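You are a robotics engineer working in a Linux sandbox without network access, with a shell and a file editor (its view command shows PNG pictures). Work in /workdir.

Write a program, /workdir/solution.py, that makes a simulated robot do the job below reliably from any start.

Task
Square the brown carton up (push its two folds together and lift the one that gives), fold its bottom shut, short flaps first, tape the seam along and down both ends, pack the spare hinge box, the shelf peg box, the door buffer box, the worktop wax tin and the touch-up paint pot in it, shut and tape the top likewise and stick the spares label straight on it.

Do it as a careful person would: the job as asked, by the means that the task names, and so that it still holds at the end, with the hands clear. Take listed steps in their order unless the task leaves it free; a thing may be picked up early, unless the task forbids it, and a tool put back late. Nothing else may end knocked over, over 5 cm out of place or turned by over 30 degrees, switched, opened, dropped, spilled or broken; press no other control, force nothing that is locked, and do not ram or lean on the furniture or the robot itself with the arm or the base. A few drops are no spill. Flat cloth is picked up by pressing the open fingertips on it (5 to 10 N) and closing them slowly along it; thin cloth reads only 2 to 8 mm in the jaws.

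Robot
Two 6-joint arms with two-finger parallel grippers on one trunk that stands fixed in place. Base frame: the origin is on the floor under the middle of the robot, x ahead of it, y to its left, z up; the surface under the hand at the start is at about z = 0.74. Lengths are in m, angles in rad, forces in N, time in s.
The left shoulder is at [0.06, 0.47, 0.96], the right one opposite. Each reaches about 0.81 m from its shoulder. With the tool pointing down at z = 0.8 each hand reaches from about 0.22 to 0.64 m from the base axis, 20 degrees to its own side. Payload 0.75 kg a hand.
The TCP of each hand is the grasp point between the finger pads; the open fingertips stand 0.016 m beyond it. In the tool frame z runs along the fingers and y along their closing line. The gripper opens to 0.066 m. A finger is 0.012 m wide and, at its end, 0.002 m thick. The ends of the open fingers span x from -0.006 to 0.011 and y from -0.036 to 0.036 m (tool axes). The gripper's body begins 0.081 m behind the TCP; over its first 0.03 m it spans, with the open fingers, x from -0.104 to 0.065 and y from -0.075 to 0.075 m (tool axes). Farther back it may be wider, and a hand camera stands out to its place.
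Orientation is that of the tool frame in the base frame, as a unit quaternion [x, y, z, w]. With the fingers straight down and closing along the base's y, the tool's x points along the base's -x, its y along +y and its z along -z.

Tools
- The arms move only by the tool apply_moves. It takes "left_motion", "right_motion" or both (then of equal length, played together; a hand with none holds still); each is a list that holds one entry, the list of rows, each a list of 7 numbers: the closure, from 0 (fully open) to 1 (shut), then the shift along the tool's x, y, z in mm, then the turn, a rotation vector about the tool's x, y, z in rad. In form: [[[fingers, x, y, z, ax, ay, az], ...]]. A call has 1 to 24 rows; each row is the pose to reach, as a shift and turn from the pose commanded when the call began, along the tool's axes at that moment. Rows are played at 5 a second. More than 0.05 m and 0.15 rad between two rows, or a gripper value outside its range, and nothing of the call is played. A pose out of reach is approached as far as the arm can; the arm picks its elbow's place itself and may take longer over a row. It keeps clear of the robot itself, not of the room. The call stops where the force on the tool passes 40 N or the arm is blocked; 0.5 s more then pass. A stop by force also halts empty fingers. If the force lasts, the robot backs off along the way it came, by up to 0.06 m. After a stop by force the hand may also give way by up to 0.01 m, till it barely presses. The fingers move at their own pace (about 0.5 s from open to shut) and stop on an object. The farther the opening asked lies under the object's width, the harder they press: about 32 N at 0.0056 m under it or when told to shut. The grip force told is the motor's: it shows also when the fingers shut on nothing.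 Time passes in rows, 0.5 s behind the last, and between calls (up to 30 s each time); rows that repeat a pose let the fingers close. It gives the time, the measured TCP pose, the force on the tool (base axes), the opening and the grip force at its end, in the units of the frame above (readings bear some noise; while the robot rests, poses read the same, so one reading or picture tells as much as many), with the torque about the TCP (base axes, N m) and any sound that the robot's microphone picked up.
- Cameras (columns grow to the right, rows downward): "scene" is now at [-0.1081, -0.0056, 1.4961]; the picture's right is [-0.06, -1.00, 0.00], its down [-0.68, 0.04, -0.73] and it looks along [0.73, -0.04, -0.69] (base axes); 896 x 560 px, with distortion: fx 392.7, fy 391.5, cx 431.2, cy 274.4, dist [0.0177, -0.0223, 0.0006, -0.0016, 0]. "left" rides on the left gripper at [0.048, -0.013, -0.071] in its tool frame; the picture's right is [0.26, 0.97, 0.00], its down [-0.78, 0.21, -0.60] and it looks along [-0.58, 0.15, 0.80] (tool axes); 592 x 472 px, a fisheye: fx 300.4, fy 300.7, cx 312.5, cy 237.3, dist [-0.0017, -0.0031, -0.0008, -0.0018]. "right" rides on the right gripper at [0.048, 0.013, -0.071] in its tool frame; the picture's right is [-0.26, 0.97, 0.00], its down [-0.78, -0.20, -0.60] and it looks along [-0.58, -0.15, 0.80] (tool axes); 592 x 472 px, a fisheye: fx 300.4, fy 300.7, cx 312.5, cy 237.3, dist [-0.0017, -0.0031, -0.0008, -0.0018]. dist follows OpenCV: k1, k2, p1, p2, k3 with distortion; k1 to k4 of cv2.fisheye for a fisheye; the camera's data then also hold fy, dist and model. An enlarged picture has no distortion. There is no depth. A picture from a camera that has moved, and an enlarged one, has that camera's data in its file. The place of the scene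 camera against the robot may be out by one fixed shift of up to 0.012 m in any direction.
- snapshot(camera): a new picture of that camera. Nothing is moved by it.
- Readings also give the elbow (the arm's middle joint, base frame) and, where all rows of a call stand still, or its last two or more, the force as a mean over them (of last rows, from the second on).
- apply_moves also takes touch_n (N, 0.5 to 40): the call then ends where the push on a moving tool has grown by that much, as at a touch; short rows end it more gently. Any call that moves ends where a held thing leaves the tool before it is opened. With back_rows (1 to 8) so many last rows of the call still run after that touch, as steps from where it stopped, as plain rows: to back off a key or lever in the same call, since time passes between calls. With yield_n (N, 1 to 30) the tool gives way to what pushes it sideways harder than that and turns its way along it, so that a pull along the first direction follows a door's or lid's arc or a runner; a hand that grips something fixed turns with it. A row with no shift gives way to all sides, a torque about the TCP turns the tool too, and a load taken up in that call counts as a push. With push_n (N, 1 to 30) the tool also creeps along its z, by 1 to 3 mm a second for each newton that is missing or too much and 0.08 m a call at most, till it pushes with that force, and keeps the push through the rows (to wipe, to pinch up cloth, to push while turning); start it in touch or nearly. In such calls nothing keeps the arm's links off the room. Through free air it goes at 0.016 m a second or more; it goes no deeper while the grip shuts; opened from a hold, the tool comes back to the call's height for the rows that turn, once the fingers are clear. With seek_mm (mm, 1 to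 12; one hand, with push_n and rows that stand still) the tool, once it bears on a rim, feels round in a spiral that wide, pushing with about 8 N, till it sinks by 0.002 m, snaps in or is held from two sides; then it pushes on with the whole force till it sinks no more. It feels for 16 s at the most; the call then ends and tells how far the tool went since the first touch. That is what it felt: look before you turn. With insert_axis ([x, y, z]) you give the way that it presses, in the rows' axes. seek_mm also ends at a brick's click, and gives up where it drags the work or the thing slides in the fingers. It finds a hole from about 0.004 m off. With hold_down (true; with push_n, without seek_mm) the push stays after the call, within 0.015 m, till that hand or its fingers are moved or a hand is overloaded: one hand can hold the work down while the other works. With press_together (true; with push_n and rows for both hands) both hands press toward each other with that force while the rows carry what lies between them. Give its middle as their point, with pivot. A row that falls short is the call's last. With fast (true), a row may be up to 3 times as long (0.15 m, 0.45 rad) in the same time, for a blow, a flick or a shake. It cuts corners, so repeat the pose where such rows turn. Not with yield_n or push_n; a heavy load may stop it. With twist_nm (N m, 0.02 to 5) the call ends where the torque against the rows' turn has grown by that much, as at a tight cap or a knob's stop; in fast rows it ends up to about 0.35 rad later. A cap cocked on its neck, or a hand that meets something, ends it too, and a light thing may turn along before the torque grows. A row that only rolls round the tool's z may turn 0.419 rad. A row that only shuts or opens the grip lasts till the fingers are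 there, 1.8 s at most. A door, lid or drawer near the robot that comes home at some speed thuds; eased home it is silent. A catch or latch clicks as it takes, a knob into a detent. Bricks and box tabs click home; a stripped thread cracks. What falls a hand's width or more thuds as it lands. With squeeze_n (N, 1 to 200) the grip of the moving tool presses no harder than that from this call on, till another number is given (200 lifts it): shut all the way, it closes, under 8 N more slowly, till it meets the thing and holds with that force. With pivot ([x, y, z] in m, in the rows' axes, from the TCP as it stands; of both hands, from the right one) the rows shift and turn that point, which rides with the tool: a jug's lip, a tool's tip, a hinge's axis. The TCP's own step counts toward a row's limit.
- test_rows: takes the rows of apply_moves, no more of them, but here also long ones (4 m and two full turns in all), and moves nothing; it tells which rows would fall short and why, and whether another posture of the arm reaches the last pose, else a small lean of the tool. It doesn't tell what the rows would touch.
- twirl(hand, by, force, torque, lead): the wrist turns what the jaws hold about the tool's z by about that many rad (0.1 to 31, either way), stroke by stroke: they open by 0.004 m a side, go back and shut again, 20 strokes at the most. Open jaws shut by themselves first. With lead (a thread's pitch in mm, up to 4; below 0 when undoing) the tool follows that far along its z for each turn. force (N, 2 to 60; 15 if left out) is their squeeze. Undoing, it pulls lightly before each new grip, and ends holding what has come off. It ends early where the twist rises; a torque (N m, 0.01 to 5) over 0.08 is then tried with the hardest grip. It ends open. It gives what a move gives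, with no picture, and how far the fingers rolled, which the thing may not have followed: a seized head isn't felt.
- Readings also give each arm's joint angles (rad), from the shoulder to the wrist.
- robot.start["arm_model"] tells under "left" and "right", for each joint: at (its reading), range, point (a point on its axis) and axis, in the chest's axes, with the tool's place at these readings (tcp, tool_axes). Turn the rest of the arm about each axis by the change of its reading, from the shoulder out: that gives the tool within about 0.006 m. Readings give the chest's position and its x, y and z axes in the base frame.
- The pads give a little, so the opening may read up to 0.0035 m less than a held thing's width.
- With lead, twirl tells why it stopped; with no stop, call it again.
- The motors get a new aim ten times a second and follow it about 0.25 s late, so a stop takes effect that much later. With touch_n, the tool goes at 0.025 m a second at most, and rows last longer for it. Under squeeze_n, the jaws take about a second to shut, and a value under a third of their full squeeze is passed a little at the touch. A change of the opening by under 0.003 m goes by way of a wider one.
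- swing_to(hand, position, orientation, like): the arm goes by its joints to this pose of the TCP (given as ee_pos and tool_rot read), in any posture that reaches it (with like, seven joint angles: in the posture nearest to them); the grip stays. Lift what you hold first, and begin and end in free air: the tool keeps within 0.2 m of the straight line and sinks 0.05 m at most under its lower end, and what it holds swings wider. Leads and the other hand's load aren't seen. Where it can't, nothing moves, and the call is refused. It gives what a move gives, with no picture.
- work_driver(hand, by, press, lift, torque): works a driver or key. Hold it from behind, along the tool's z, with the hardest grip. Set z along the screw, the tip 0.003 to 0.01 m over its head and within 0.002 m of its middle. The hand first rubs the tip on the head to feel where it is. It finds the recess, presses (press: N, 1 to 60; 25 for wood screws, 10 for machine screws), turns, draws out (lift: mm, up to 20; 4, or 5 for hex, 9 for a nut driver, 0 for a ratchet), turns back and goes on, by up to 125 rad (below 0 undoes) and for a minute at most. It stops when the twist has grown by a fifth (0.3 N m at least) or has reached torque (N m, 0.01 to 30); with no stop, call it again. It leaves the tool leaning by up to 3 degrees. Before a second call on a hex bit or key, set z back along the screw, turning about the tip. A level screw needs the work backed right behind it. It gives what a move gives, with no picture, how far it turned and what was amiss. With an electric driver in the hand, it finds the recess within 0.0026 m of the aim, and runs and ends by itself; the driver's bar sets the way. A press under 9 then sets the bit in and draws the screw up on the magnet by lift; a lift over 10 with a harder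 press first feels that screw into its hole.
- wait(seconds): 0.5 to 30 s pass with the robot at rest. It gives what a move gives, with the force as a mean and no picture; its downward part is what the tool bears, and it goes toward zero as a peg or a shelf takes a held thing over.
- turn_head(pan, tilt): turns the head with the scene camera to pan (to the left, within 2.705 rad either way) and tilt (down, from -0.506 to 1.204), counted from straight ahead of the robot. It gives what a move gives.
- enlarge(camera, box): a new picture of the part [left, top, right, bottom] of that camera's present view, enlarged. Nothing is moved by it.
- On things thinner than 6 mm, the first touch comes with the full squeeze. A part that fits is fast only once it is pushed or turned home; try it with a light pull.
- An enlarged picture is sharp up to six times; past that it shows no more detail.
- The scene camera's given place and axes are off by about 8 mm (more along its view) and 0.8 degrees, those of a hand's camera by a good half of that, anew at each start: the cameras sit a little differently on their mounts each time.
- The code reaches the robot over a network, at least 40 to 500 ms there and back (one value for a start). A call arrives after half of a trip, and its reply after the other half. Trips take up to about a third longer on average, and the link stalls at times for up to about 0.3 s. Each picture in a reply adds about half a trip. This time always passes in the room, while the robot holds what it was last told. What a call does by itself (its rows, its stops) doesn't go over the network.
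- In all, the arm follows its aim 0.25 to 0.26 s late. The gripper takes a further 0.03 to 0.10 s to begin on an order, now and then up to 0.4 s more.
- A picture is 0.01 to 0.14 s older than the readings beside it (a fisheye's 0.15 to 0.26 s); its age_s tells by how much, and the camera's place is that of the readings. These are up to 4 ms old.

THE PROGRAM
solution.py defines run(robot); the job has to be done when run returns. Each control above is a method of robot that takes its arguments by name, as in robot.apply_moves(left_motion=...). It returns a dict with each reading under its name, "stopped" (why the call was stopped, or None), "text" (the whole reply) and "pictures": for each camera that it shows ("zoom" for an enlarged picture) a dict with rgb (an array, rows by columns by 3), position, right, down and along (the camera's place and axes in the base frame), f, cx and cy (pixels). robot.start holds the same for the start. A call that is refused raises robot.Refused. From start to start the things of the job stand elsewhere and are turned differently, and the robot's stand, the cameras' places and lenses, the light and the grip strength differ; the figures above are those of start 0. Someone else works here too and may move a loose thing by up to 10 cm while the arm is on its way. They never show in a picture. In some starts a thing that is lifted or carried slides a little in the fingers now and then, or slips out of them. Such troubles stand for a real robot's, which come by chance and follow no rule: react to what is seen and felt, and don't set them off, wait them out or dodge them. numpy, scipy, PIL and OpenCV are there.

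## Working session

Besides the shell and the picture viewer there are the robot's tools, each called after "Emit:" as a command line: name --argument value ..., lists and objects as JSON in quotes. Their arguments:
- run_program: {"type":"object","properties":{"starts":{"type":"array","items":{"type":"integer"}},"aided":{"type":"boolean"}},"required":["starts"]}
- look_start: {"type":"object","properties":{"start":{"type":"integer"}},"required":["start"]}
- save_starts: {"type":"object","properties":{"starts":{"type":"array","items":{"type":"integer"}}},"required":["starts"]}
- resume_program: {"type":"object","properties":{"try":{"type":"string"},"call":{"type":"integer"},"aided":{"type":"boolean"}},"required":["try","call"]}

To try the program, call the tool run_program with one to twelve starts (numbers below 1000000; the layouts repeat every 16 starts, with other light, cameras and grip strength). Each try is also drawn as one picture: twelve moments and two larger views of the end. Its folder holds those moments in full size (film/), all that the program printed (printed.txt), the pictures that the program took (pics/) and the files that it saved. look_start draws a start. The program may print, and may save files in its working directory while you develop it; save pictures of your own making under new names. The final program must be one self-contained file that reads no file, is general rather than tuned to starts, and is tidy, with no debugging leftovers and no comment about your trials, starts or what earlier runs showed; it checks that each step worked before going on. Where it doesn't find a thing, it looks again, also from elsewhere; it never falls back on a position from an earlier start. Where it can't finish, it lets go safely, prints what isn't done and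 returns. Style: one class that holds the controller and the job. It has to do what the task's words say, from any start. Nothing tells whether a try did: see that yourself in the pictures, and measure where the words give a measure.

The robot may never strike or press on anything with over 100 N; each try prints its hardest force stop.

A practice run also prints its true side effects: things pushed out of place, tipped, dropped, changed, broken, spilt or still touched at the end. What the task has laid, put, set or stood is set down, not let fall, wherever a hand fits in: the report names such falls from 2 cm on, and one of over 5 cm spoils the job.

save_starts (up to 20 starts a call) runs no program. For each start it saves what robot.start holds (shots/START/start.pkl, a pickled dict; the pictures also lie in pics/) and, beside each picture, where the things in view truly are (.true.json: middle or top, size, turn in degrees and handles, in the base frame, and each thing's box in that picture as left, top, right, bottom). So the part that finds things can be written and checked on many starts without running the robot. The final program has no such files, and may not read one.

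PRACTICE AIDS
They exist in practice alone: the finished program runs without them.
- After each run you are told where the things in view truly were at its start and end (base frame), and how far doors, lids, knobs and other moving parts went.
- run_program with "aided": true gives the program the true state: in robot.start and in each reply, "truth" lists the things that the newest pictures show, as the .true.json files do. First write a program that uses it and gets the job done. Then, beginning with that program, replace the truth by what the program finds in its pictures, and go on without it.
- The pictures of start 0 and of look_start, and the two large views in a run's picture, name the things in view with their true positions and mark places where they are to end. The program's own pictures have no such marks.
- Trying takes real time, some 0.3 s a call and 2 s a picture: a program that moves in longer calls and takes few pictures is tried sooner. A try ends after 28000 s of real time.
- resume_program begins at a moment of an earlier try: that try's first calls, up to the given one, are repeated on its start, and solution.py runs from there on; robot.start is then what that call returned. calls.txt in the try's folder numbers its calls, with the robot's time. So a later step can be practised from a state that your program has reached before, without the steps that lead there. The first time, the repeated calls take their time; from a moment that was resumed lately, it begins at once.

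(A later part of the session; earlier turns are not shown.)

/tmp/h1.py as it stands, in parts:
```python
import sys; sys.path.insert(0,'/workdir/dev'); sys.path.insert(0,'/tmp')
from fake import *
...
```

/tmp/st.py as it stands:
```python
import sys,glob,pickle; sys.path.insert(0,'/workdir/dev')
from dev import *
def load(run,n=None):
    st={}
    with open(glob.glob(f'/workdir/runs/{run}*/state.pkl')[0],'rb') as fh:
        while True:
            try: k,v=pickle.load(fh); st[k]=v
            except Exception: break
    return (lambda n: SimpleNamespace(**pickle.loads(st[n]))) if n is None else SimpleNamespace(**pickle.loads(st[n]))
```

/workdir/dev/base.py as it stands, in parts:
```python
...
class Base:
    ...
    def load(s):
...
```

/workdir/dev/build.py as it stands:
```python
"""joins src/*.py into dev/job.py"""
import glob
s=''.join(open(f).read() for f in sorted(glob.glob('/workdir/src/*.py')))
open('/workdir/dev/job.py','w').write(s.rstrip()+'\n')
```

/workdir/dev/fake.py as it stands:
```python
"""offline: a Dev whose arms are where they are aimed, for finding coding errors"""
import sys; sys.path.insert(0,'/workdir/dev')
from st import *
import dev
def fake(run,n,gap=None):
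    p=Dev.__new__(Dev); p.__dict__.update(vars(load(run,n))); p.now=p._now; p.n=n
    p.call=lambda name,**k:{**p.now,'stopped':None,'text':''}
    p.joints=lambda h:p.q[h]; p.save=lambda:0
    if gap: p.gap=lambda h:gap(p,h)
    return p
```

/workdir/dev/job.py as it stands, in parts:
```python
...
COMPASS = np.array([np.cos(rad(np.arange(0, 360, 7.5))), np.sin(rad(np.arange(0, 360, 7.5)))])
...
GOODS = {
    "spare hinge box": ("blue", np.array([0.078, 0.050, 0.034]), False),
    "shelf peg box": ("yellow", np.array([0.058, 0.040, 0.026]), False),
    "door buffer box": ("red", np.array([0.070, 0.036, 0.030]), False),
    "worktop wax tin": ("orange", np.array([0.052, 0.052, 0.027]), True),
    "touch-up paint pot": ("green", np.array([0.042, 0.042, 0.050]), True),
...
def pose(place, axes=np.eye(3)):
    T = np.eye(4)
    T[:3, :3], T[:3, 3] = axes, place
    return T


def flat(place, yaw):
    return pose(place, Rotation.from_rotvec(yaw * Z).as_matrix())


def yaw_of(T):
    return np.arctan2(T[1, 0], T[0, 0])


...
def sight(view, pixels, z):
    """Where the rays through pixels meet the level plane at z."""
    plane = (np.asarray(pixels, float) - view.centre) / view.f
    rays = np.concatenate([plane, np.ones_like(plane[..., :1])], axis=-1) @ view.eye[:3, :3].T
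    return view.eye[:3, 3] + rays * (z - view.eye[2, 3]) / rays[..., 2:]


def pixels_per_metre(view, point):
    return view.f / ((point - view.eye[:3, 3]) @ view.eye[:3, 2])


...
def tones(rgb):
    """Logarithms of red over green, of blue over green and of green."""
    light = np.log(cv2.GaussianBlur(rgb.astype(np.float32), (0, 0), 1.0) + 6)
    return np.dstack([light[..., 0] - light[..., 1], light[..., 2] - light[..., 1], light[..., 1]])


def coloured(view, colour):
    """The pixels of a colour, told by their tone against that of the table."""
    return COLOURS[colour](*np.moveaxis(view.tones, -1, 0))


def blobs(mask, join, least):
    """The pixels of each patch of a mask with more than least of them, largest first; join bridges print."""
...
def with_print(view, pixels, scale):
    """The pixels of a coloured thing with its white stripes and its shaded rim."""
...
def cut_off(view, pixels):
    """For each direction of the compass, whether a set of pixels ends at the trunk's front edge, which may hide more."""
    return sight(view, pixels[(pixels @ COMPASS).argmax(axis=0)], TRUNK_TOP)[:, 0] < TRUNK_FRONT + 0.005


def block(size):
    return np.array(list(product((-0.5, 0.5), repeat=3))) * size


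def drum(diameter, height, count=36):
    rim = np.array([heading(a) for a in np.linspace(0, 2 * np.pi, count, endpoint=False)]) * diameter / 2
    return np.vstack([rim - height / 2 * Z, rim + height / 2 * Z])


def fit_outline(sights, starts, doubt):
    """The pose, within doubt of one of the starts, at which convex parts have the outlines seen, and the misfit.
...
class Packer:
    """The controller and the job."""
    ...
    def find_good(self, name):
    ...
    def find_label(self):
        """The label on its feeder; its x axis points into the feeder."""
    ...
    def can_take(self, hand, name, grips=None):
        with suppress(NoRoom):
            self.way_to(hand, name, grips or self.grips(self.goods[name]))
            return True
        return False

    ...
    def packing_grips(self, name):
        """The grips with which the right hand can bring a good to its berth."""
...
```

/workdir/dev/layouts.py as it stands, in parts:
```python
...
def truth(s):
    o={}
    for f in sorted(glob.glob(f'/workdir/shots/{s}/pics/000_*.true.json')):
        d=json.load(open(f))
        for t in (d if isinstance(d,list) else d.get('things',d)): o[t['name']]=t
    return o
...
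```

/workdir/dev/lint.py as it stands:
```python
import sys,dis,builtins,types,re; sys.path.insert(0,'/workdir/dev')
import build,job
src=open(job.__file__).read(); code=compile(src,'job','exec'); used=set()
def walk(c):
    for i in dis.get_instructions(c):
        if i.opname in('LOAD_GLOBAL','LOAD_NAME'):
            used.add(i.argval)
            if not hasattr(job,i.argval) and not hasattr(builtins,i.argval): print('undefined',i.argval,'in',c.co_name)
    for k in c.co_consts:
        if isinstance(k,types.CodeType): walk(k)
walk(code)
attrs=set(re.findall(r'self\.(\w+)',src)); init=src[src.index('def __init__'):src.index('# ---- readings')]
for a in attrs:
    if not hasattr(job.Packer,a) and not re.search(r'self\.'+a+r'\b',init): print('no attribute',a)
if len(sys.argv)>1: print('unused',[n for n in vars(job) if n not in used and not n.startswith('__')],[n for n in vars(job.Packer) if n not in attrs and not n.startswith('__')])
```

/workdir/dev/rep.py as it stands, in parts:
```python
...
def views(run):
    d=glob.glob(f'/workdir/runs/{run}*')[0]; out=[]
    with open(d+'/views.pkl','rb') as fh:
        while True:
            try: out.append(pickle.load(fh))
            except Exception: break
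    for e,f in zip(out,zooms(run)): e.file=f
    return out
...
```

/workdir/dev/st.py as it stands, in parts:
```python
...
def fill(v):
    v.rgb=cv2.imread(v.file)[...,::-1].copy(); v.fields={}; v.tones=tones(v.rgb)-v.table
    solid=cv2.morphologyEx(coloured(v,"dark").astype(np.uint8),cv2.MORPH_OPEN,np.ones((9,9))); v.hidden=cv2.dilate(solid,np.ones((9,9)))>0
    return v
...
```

```bash
cd /workdir; cp /tmp/old147.py solution.py; ls runs/148_start71; ls runs/148_start71/pics | tail -14; sed -n 148,152p runs/148_start71/calls.txt; ls -t /tmp/*.py dev/*.py | head -8; sed -n 942,957p dev/job.py; sed -n 308,325p dev/job.py
```

```text
calls.txt
film
film.png
log.txt
o0099.jpg
o0101.jpg
o0134.jpg
pics
printed.txt
solution.py
state.pkl
views.pkl
185_zoom.json
185_zoom.png
198_zoom.json
198_zoom.png
199_zoom.json
199_zoom.png
201_zoom.json
201_zoom.png
208_zoom.json
208_zoom.png
210_zoom.json
210_zoom.png
219_zoom.json
219_zoom.png
148 268.9 s apply_moves
149 273.6 s apply_moves
150 273.8 s enlarge
151 274.2 s enlarge
152 280.1 s apply_moves
dev/job.py
/tmp/h1.py
/tmp/e7.py
/tmp/old147.py
/tmp/g4.py
/tmp/e6.py
/tmp/g5.py
/tmp/e5.py
    def look(self, middle, half):
        """An enlarged view of what lies within half of a point."""
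        correction = nudge(self.camera_error, WORK)
        whole = SimpleNamespace(**{**vars(self.scene), "eye": correction @ self.scene.eye})
        middle = np.asarray(middle, float)
        size = np.minimum(half * pixels_per_metre(whole, middle) * np.array([1, 0.8]), np.divide(whole.size, 2))
        centre = np.clip(project(whole, middle), size, whole.size - size)
        box = np.r_[centre - size, centre + size].round().astype(int).tolist()
        picture = self.call("enlarge", camera="scene", box=box)["pictures"]["zoom"]
        view = view_of(picture)
        view.eye, view.rgb, view.fields = correction @ view.eye, picture["rgb"], {}
        view.tones = tones(view.rgb) - self.table_tones
        solid = cv2.morphologyEx(coloured(view, "dark").astype(np.uint8), cv2.MORPH_OPEN, np.ones((9, 9)))
        view.hidden = cv2.dilate(solid, np.ones((9, 9))) > 0
        return view

def view_of(picture):
    eye = pose(picture["position"], np.transpose([picture["right"], picture["down"], picture["along"]]))
    return SimpleNamespace(eye=eye, f=picture["f"], centre=np.array([picture["cx"], picture["cy"]]),
                           size=np.array(picture["rgb"].shape[1::-1]))


def project(view, points):
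    local = (points - view.eye[:3, 3]) @ view.eye[:3, :3]
    return local[..., :2] / local[..., 2:] * view.f + view.centre


def sight(view, pixels, z):
    """Where the rays through pixels meet the level plane at z."""
    plane = (np.asarray(pixels, float) - view.centre) / view.f
    rays = np.concatenate([plane, np.ones_like(plane[..., :1])], axis=-1) @ view.eye[:3, :3].T
    return view.eye[:3, 3] + rays * (z - view.eye[2, 3]) / rays[..., 2:]
```

View /workdir/runs/148_start87/film.png

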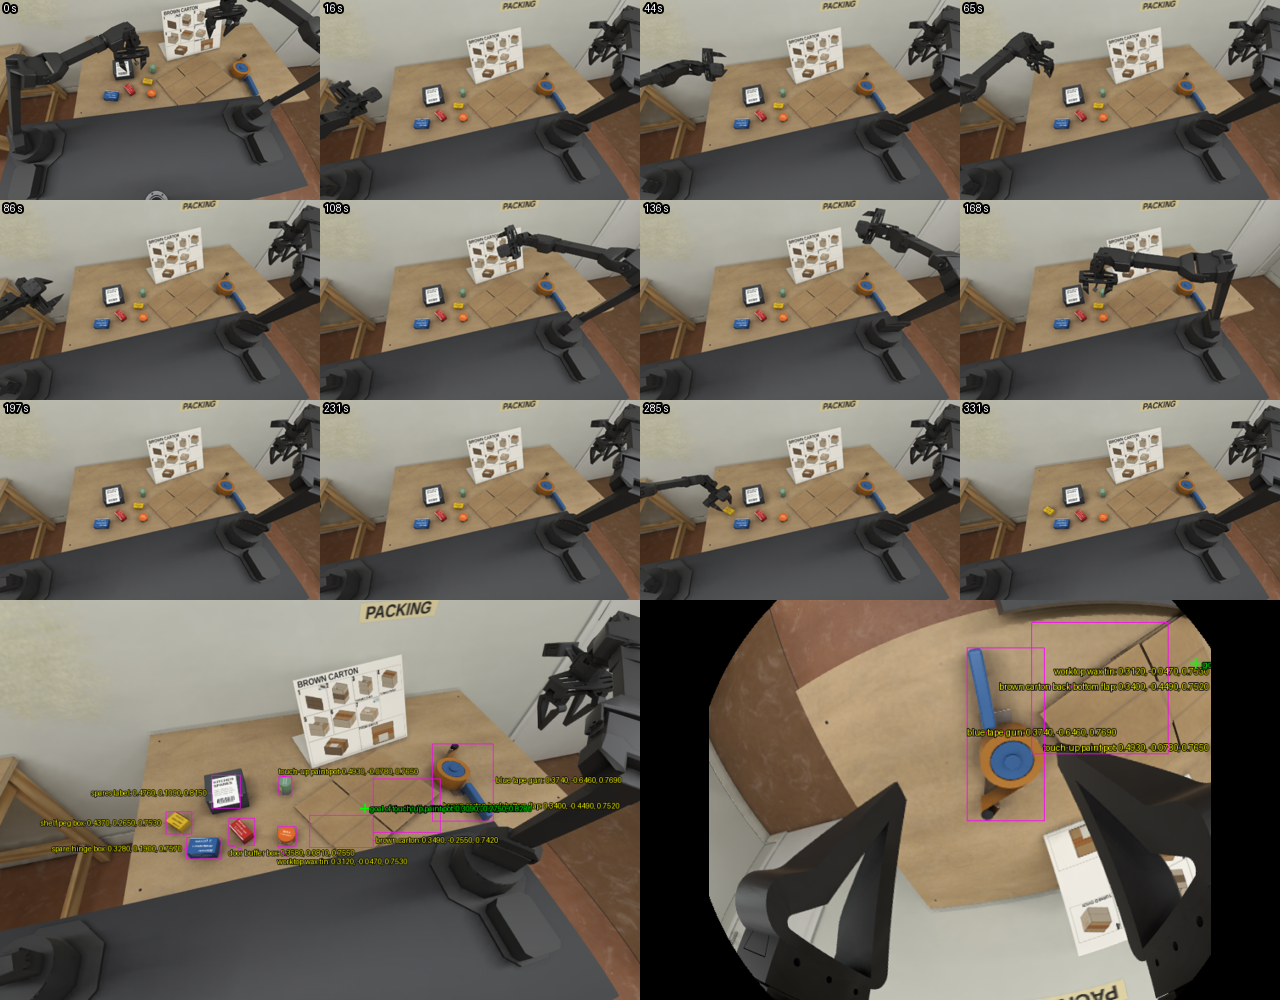

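```bash
cd /workdir; cat > /tmp/k1.py <<'EOF'
import sys,pickle,glob,json; sys.path[:0]=['/workdir/dev','/tmp']
import numpy as np, cv2, job, old147
from types import SimpleNamespace
from PIL import Image
def loadall(p):
    out=[]
    with open(p,'rb') as f:
        while True:
            try: out.append(pickle.load(f))
            except EOFError: return out
for st in (71,87,55,39):
    d=f'runs/148_start{st}'; views=loadall(d+'/views.pkl'); pics=sorted(glob.glob(d+'/pics/*_zoom.png'))
    print(st,len(views),len(pics))
    for v,p in zip(views[::-1],pics[::-1]):
        t=v.truth.get('shelf peg box')
        if not t or t['centre'][0]>0.27 or abs(v.half-0.13)>1e-6 or np.linalg.norm(np.array(v.middle)-t['centre'])>0.05: continue
        v.rgb=np.array(Image.open(p).convert('RGB')); v.tones=job.tones(v.rgb)-v.table; v.fields={}
        o=f'  {v.n} {p[-12:]} true {t["centre"]} {t["yaw"]}'
        for m in (old147,job):
            s=m.Packer.__new__(m.Packer); s.things={'shelf peg box':(m.flat(v.middle,0),None)}; s.goods={}; s.scene=None; s.look=lambda *a:v
            g=s.find_good('shelf peg box'); o+=f' | {g.T[:3,3].round(4)} {np.degrees(m.yaw_of(g.T)):.1f} {g.size}'
        sc=job.pixels_per_metre(v,np.array(t['centre'])); px=job.blobs(job.coloured(v,job.GOODS['shelf peg box'][0]),0.005*sc,(0.015*sc)**2)[0]
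        print(o,'cut',int(job.cut_off(v,px).sum()),'of',job.COMPASS.shape[1])
EOF
python3 /tmp/k1.py; cat /tmp/h1.py | head -50; sed -n 642,664p dev/job.py
```

```text
71 66 66
  151 180_zoom.png true [0.254, 0.042, 0.753] 0.0 | [0.2565 0.0426 0.753 ] 1.0 [0.058 0.04  0.026] | [0.255  0.0428 0.753 ] 1.2 [0.058 0.04  0.026] cut 23 of 48
  150 179_zoom.png true [0.254, 0.042, 0.753] 0.0 | [0.2565 0.0425 0.753 ] 0.8 [0.058 0.04  0.026] | [0.2549 0.0428 0.753 ] 1.3 [0.058 0.04  0.026] cut 23 of 48
87 67 67
  155 185_zoom.png true [0.252, 0.039, 0.753] 0.0 | [0.2536 0.0405 0.753 ] 0.5 [0.058 0.04  0.026] | [0.2518 0.0408 0.753 ] 1.2 [0.058 0.04  0.026] cut 22 of 48
  154 184_zoom.png true [0.252, 0.039, 0.753] 0.0 | [0.2535 0.0405 0.753 ] 0.6 [0.058 0.04  0.026] | [0.2518 0.0407 0.753 ] 1.0 [0.058 0.04  0.026] cut 22 of 48
55 66 66
  155 184_zoom.png true [0.254, 0.04, 0.753] 0.0 | [0.256 0.042 0.753] 1.7 [0.058 0.04  0.026] | [0.2545 0.0419 0.753 ] 1.8 [0.058 0.04  0.026] cut 22 of 48
  154 183_zoom.png true [0.254, 0.04, 0.753] 0.0 | [0.2561 0.0421 0.753 ] 1.5 [0.058 0.04  0.026] | [0.2547 0.042  0.753 ] 1.7 [0.058 0.04  0.026] cut 22 of 48
39 66 66
  156 185_zoom.png true [0.258, 0.044, 0.753] 0.0 | [0.2595 0.0452 0.753 ] 2.0 [0.058 0.04  0.026] | [0.258  0.0452 0.753 ] 2.0 [0.058 0.04  0.026] cut 23 of 48
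  155 184_zoom.png true [0.258, 0.044, 0.753] 0.0 | [0.2594 0.0452 0.753 ] 1.9 [0.058 0.04  0.026] | [0.2579 0.0453 0.753 ] 2.1 [0.058 0.04  0.026] cut 23 of 48
import sys; sys.path.insert(0,'/workdir/dev'); sys.path.insert(0,'/tmp')
from fake import *
import old147,re,time
def fit_with(mod,v,name):
    p=mod.Packer.__new__(mod.Packer); p.goods={}; p.things={name:(pose(v.middle),0)}; p.scene=None; p.look=lambda *a:v; p.patches=lambda *a:[]; p.park=p.face=lambda *a:0
    try: return p.find_good(name)
    except mod.Trouble: return None
# where the platform's edge shows in calibrated views
for run in ('144_start71','144_start68','144_start76','142_start48','142_start54','144_start65'):
    v=fill([v for v in views(run).values() if abs(v.half-0.7)<1e-6][-1]); xs=np.arange(0.16,0.22,0.0005)
    print(run,[round(float(xs[np.argmin(sample(coloured(v,'dark'),project(v,np.c_[xs,0*xs+y,0*xs+0.835])))]),4) for y in (0.2,0.05,-0.1,-0.25)])
for n in (635,645,653,692):
    d=f'/workdir/runs/147_start103/pics/{n:03d}_zoom'; j=json.load(open(d+'.json')); j['rgb']=cv2.imread(d+'.png')[...,::-1].copy()
    v=view_of(j); v.rgb=j['rgb']; t=tones(v.rgb); v.tones=t-np.median(t[:200].reshape(-1,3),axis=0); v.middle=np.array([0.25,0.04,0.753])
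    print(n,[g and (g.T[:2,3].round(3).tolist(),round(np.degrees(yaw_of(g.T))),g.size.tolist()) for g in (fit_with(m,v,'shelf peg box') for m in (old147,job))],'edge',sight(v,blobs(coloured(v,'yellow'),5,300)[0],0.835)[:,0].min().round(4))
N=diff=0; t0=time.time()
for run in ('144_start71','144_start68','142_start48','142_start54'):
    for v in [v for v in views(run).values() if abs(v.half-0.13)<1e-6][::2]:
        name=min((n for n in GOODS if n in v.truth),key=lambda n:np.linalg.norm(v.middle-v.truth[n]['centre']),default=None)
        if name is None or time.time()-t0>60: continue
        fill(v); a,b=(fit_with(m,v,name) for m in (old147,job)); N+=1; diff+=(a is None)!=(b is None) or (a is not None and np.abs(a.T-b.T).max()>1e-9)
print(N,'views,',diff,'differ')
class Packer:
    """The controller and the job."""

    def __init__(self, robot):
        self.robot, self.now = robot, robot.start
        self.rng = np.random.default_rng(0)
        self.aim, self.q, self.lead, self.sent, self.closure, self.load = {}, {}, {}, {}, {}, {}
        self.push, self.nose = {}, {hand: TIP * Z for hand in HANDS}
        self.offset, self.camera_error = {hand: np.zeros(6) for hand in HANDS}, np.zeros(6)
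        self.scene = self.table_tones = self.gun = self.gun_home = self.label = None
        self.carton = SimpleNamespace(row=np.array([0.42, -0.2, rad(-85), FLAT]), height=None, upper=np.zeros(4), lower=np.zeros(4))
        self.sightings, self.touches, self.edge, self.left_edge = [], [], 0.24, 0.35
        self.goods, self.held, self.packed, self.heard, self.drift = {}, {}, [], "", 0.0
        self.doubted, self.cramped = np.zeros(3), False
        self.things = {"trunk": (pose([-0.07, 0, 0.4]), np.array([0.257, 0.68, 0.435])),
                       "neck": (pose([-0.1, 0, 1.2]), np.array([0.08, 0.08, 0.4]))}
        for hand in HANDS:
            self.closure[hand] = 0.0
            self.settle(hand)
            self.sent[hand] = forward(hand, self.q[hand] - sag(hand, self.q[hand]))

    # ---- readings ----
```

```bash
cd /workdir; nproc; cat > /tmp/k2.py <<'EOF'
import os; os.environ['OMP_NUM_THREADS']=os.environ['OPENBLAS_NUM_THREADS']='1'
import sys,pickle,glob,json,time; sys.path[:0]=['/workdir/dev','/tmp']
import numpy as np, cv2, job, old147
cv2.setNumThreads(1)
from PIL import Image
from multiprocessing import Pool
T0=time.time()
def loadall(p):
    out=[]
    with open(p,'rb') as f:
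        while True:
            try: out.append(pickle.load(f))
            except Exception: return out
def fit_with(mod,v,name):
    p=mod.Packer.__new__(mod.Packer); p.goods={}; p.things={name:(job.pose(v.middle),0)}; p.scene=None; p.look=lambda *a:v; p.patches=lambda *a:[]; p.park=p.face=lambda *a:0
    try: return p.find_good(name)
    except mod.Trouble: return None
def one(d):
    from fake import views,fill
    out=[]; n=cut=0
    try: V=list(views(os.path.basename(d)).values())
    except Exception as e: return d,0,0,[repr(e)]
    V=[v for v in V if abs(v.half-0.13)<1e-6][:14]+[v for v in V if abs(v.half-0.24)<1e-6][:2]
    for v in V:
        if time.time()-T0>170: break
        try: fill(v)
        except Exception: continue
        n+=1; sc=job.pixels_per_metre(v,np.array(v.middle))
        for name,(colour,size,_) in job.GOODS.items():
            if not any(job.cut_off(v,px).any() for j in (0.005,0.03) for px in job.blobs(job.coloured(v,colour),j*sc,(0.015*sc)**2)[:3]): continue
            cut+=1; a,b=(fit_with(m,v,name) for m in (old147,job))
            if a is None and b is None: continue
            f=lambda g:g and (g.T[:2,3].round(3).tolist(),round(np.degrees(job.yaw_of(g.T))),g.size.tolist())
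            if f(a)!=f(b): out.append(f'  n{v.n} h{v.half} {name}: old {f(a)} new {f(b)} true {v.truth.get(name,{}).get("centre")}')
    return d,n,cut,out
if __name__=='__main__':
    runs=[os.path.dirname(p) for p in sorted(glob.glob('/workdir/runs/14[0-8]_*/views.pkl'))[::-1] if glob.glob(os.path.dirname(p)+'/pics/*_zoom.png')]
    print(len(runs),'runs, layouts',sorted({int(r.split('start')[1])%16 for r in runs}))
    N=C=0
    with Pool(min(os.cpu_count(),8)) as P:
        for d,n,cut,out in P.imap(one,runs):
            N+=n; C+=cut
            if out or cut: print(os.path.basename(d),n,cut,*out[:4],sep='\n' if out else ' ')
    print(N,'views',C,'with a cut-off blob',round(time.time()-T0),'s')
EOF
timeout 240 python3 /tmp/k2.py
```

```text
2
35 runs, layouts [0, 1, 2, 3, 4, 5, 6, 7, 8, 9, 10, 11, 12, 13, 14, 15]
148_start87
16
4
  n154 h0.13 shelf peg box: old ([0.253, 0.041], 1, [0.058, 0.04, 0.026]) new ([0.252, 0.041], 1, [0.058, 0.04, 0.026]) true [0.252, 0.039, 0.753]
  n155 h0.13 shelf peg box: old ([0.254, 0.04], 0, [0.058, 0.04, 0.026]) new ([0.252, 0.041], 1, [0.058, 0.04, 0.026]) true [0.252, 0.039, 0.753]
148_start71
16
4
  n150 h0.13 shelf peg box: old ([0.256, 0.042], 1, [0.058, 0.04, 0.026]) new ([0.255, 0.043], 1, [0.058, 0.04, 0.026]) true [0.254, 0.042, 0.753]
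  n151 h0.13 shelf peg box: old ([0.256, 0.043], 1, [0.058, 0.04, 0.026]) new ([0.255, 0.043], 1, [0.058, 0.04, 0.026]) true [0.254, 0.042, 0.753]
148_start55
16
4
  n154 h0.13 shelf peg box: old ([0.256, 0.042], 2, [0.058, 0.04, 0.026]) new ([0.255, 0.042], 2, [0.058, 0.04, 0.026]) true [0.254, 0.04, 0.753]
  n155 h0.13 shelf peg box: old ([0.256, 0.042], 2, [0.058, 0.04, 0.026]) new ([0.254, 0.042], 2, [0.058, 0.04, 0.026]) true [0.254, 0.04, 0.753]
148_start39
16
4
  n155 h0.13 shelf peg box: old ([0.259, 0.045], 2, [0.058, 0.04, 0.026]) new ([0.258, 0.045], 2, [0.058, 0.04, 0.026]) true [0.258, 0.044, 0.753]
  n156 h0.13 shelf peg box: old ([0.259, 0.045], 2, [0.058, 0.04, 0.026]) new ([0.258, 0.045], 2, [0.058, 0.04, 0.026]) true [0.258, 0.044, 0.753]
144_start76 16 3
144_start71 16 2
143_start55 7 2
142_start60 16 3
142_start55 16 2
505 views 28 with a cut-off blob 25 s
```

```bash
cd /workdir; cat > /tmp/k3.py <<'EOF'
import os; os.environ['OMP_NUM_THREADS']=os.environ['OPENBLAS_NUM_THREADS']='1'
import sys,pickle,glob,json,time; sys.path[:0]=['/workdir/dev','/tmp']
import numpy as np, cv2, job, old147
from k2 import fit_with,loadall
from fake import views,fill
got=[]
for m in (old147,job):
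    def spy(*a,_f=m.fit_outline):
        r=_f(*a); got.append(r[1]); return r
    m.fit_outline=spy
T0=time.time(); rows=[]; lab=labdiff=0
for p in sorted(glob.glob('/workdir/runs/14[0-8]_*/views.pkl'))[::-1]:
    d=os.path.dirname(p)
    if not glob.glob(d+'/pics/*_zoom.png') or time.time()-T0>100: continue
    V=list(views(os.path.basename(d)).values())
    for v in [v for v in V if abs(v.half-0.24)<1e-6][:6]+[v for v in V if abs(v.half-0.66)<1e-6][:1]:
        try: fill(v)
        except Exception: continue
        sc=job.pixels_per_metre(v,np.array(v.middle))
        for name,(colour,size,rnd) in job.GOODS.items():
            for px in job.blobs(job.coloured(v,colour),0.005*sc,(0.015*sc)**2)[:5]:
                mid=job.sight(v,px.mean(axis=0),0.755)
                if not job.cut_off(v,px).any() or not(0.15<mid[0]<0.8 and -0.9<mid[1]<0.6): continue
                solid=job.drum(size[0],size[2]) if rnd else job.block(size); r=[]
                for m in (old147,job):
                    got.clear()
                    for order in ([0,1,2],[0,2,1],[1,2,0]):
                        m.fit_outline([(v,np.eye(4),job.with_print(v,px,sc),solid[:,order])],[job.flat([*mid[:2],job.TABLE+size[order[2]]/2],k*np.pi/4) for k in range(4)],job.LEVEL_DOUBT)
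                    r.append(round(min(got)*1000,1))
                rows.append((r[1],r[0],os.path.basename(d),v.n,v.half,name,mid[:2].round(2).tolist()))
    for v in [v for v in V if abs(v.half-0.15)<1e-6][:2]:
        try: fill(v)
        except Exception: continue
        L=[]
        for m in (old147,job):
            s=m.Packer.__new__(m.Packer); s.things={'label feeder':(job.pose(v.middle),0)}; s.scene=None; s.look=lambda *a:v; s.patches=lambda *a:[]; s.park=s.face=lambda *a:0
            try: s.find_label(); L.append(s.label)
            except m.Trouble: L.append(np.zeros((4,4)))
        lab+=1; labdiff+=np.abs(L[0]-L[1]).max()>1e-12
print(len(rows),'foreign cut-off blobs; least misfits in mm (new, old), accepted under 3:')
for r in sorted(rows)[:12]: print(r)
print(lab,'label views',labdiff,'differ')
EOF
timeout 170 python3 /tmp/k3.py
```

```text
48 foreign cut-off blobs; least misfits in mm (new, old), accepted under 3:
(np.float64(11.0), np.float64(18.0), '142_start63', 472, 0.24, 'spare hinge box', [0.27, -0.66])
(np.float64(11.5), np.float64(15.6), '148_start39', 87, 0.66, 'spare hinge box', [0.29, -0.67])
(np.float64(12.4), np.float64(15.4), '148_start55', 89, 0.66, 'spare hinge box', [0.29, -0.67])
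(np.float64(12.5), np.float64(16.4), '148_start71', 85, 0.66, 'spare hinge box', [0.29, -0.67])
(np.float64(14.1), np.float64(13.9), '144_start71', 848, 0.24, 'spare hinge box', [0.3, -0.67])
(np.float64(14.4), np.float64(17.2), '144_start76', 87, 0.66, 'spare hinge box', [0.28, -0.71])
(np.float64(15.2), np.float64(15.2), '148_start87', 102, 0.24, 'spare hinge box', [0.29, -0.67])
(np.float64(15.2), np.float64(15.8), '143_start55', 103, 0.24, 'spare hinge box', [0.29, -0.67])
(np.float64(15.4), np.float64(15.5), '142_start55', 417, 0.24, 'spare hinge box', [0.29, -0.67])
(np.float64(15.4), np.float64(15.6), '148_start87', 172, 0.24, 'spare hinge box', [0.29, -0.67])
(np.float64(15.5), np.float64(15.4), '143_start55', 86, 0.66, 'spare hinge box', [0.29, -0.67])
(np.float64(15.5), np.float64(15.4), '148_start87', 137, 0.24, 'spare hinge box', [0.29, -0.67])
61 label views 0 differ
```

```bash
cd /workdir; cat > /tmp/k4.py <<'EOF'
import sys,pickle; sys.path[:0]=['/workdir/dev','/tmp']
import numpy as np, job
from k2 import loadall
name='shelf peg box'
st=dict(loadall('/workdir/runs/144_start71/state.pkl'))
for n in sorted(st):
    d=pickle.loads(st[n])
    if d['packed']==['spare hinge box'] and not d['held']: break
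s=job.Packer.__new__(job.Packer); s.__dict__.update(d); s.now=d['_now']; print(n,s.packed)
for x in (0.235,0.245):
    s.goods[name].T=job.flat([x,0.04,0.753],0.02); s.things[name]=(s.goods[name].T,s.goods[name].size/2)
    g=s.packing_grips(name)
    print(x,'right for packing',s.can_take('right',name,g),'right',s.can_take('right',name),'left',s.can_take('left',name))
EOF
timeout 100 python3 /tmp/k4.py; sed -n 2153,2161p dev/job.py
```

```text
607 ['spare hinge box']
0.235 right for packing True right True left True
0.245 right for packing True right True left True
    def label_skew(self):
        """By how much the label on the carton's top is turned against its edges; None if it is not there."""
        view = self.find_carton()
        scale, yaw = pixels_per_metre(view, self.top()), self.carton.row[2]
        for pixels in blobs(coloured(view, "white") & outline(view, self.lid(), 0.01), 0.005 * scale, (0.045 * scale) ** 2):
            start = flat(sight(view, pixels.mean(axis=0), self.top()[2]), yaw)
            T, _ = fit_outline([(view, np.eye(4), pixels, block(LABEL))], [start], LEVEL_DOUBT)
            return abs(wrap(yaw_of(T) - yaw, np.pi / 2))
```

```bash
cd /workdir; python3 dev/build.py; python3 dev/lint.py; cp dev/job.py solution.py; diff /tmp/old147.py solution.py | grep -c '^[<>]'; mkdir -p /tmp/alone && cp solution.py /tmp/alone/ && cd /tmp/alone && python3 -I -c "
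import sys; sys.path.insert(0,'.'); import solution; print('imports alone:', callable(solution.run))"; cd /workdir; echo 'leftovers:'; grep -nE "\bopen\(|pickle|truth|/workdir|imwrite|imread|sys\.path|TODO|debug" solution.py; grep -n "print(" solution.py; tail -3 solution.py; for s in $(seq 96 107); do echo "$s: $(grep -c -i 'slip\|left the' runs/147_start$s/printed.txt) slips | $(tail -1 runs/147_start$s/printed.txt | cut -c1-60)"; done
```

```text
13
leftovers:
358:def with_print(view, pixels, scale):
1119:            whole, best, least = with_print(view, pixels, pixels_per_metre(view, middle)), None, 0.003
1952:            print(f"Fetching the tape gun, because {trouble}.")
2202:                print(f"Once more, because {trouble}.")
2215:                print(f"Drawing back, because {trouble}.")
2275:            print("The carton is packed, taped and labelled.")
2279:            print(f"Stopped because {trouble}. Not done: {', '.join(step[0] for step in plan)}.")

def run(robot):
    Packer(robot).work()
96: 0 slips | The carton is packed, taped and labelled.
97: 1 slips | The carton is packed, taped and labelled.
98: 0 slips | The carton is packed, taped and labelled.
99: 0 slips | The carton is packed, taped and labelled.
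100: 0 slips | The carton is packed, taped and labelled.
101: 0 slips | The carton is packed, taped and labelled.
102: 2 slips | The carton is packed, taped and labelled.
103: 0 slips | Stopped because the shelf peg box is not in the jaws. Not do
104: 0 slips | The carton is packed, taped and labelled.
105: 2 slips | The carton is packed, taped and labelled.
106: 0 slips | The carton is packed, taped and labelled.
107: 0 slips | The carton is packed, taped and labelled.
Traceback (most recent call last):
  File "<string>", line 2, in <module>
    import sys; sys.path.insert(0,'.'); import solution; print('imports alone:', callable(solution.run))
                                        ^^^^^^^^^^^^^^^
  File "/tmp/alone/solution.py", line 8, in <module>
    import cv2
ModuleNotFoundError: No module named 'cv2'
```

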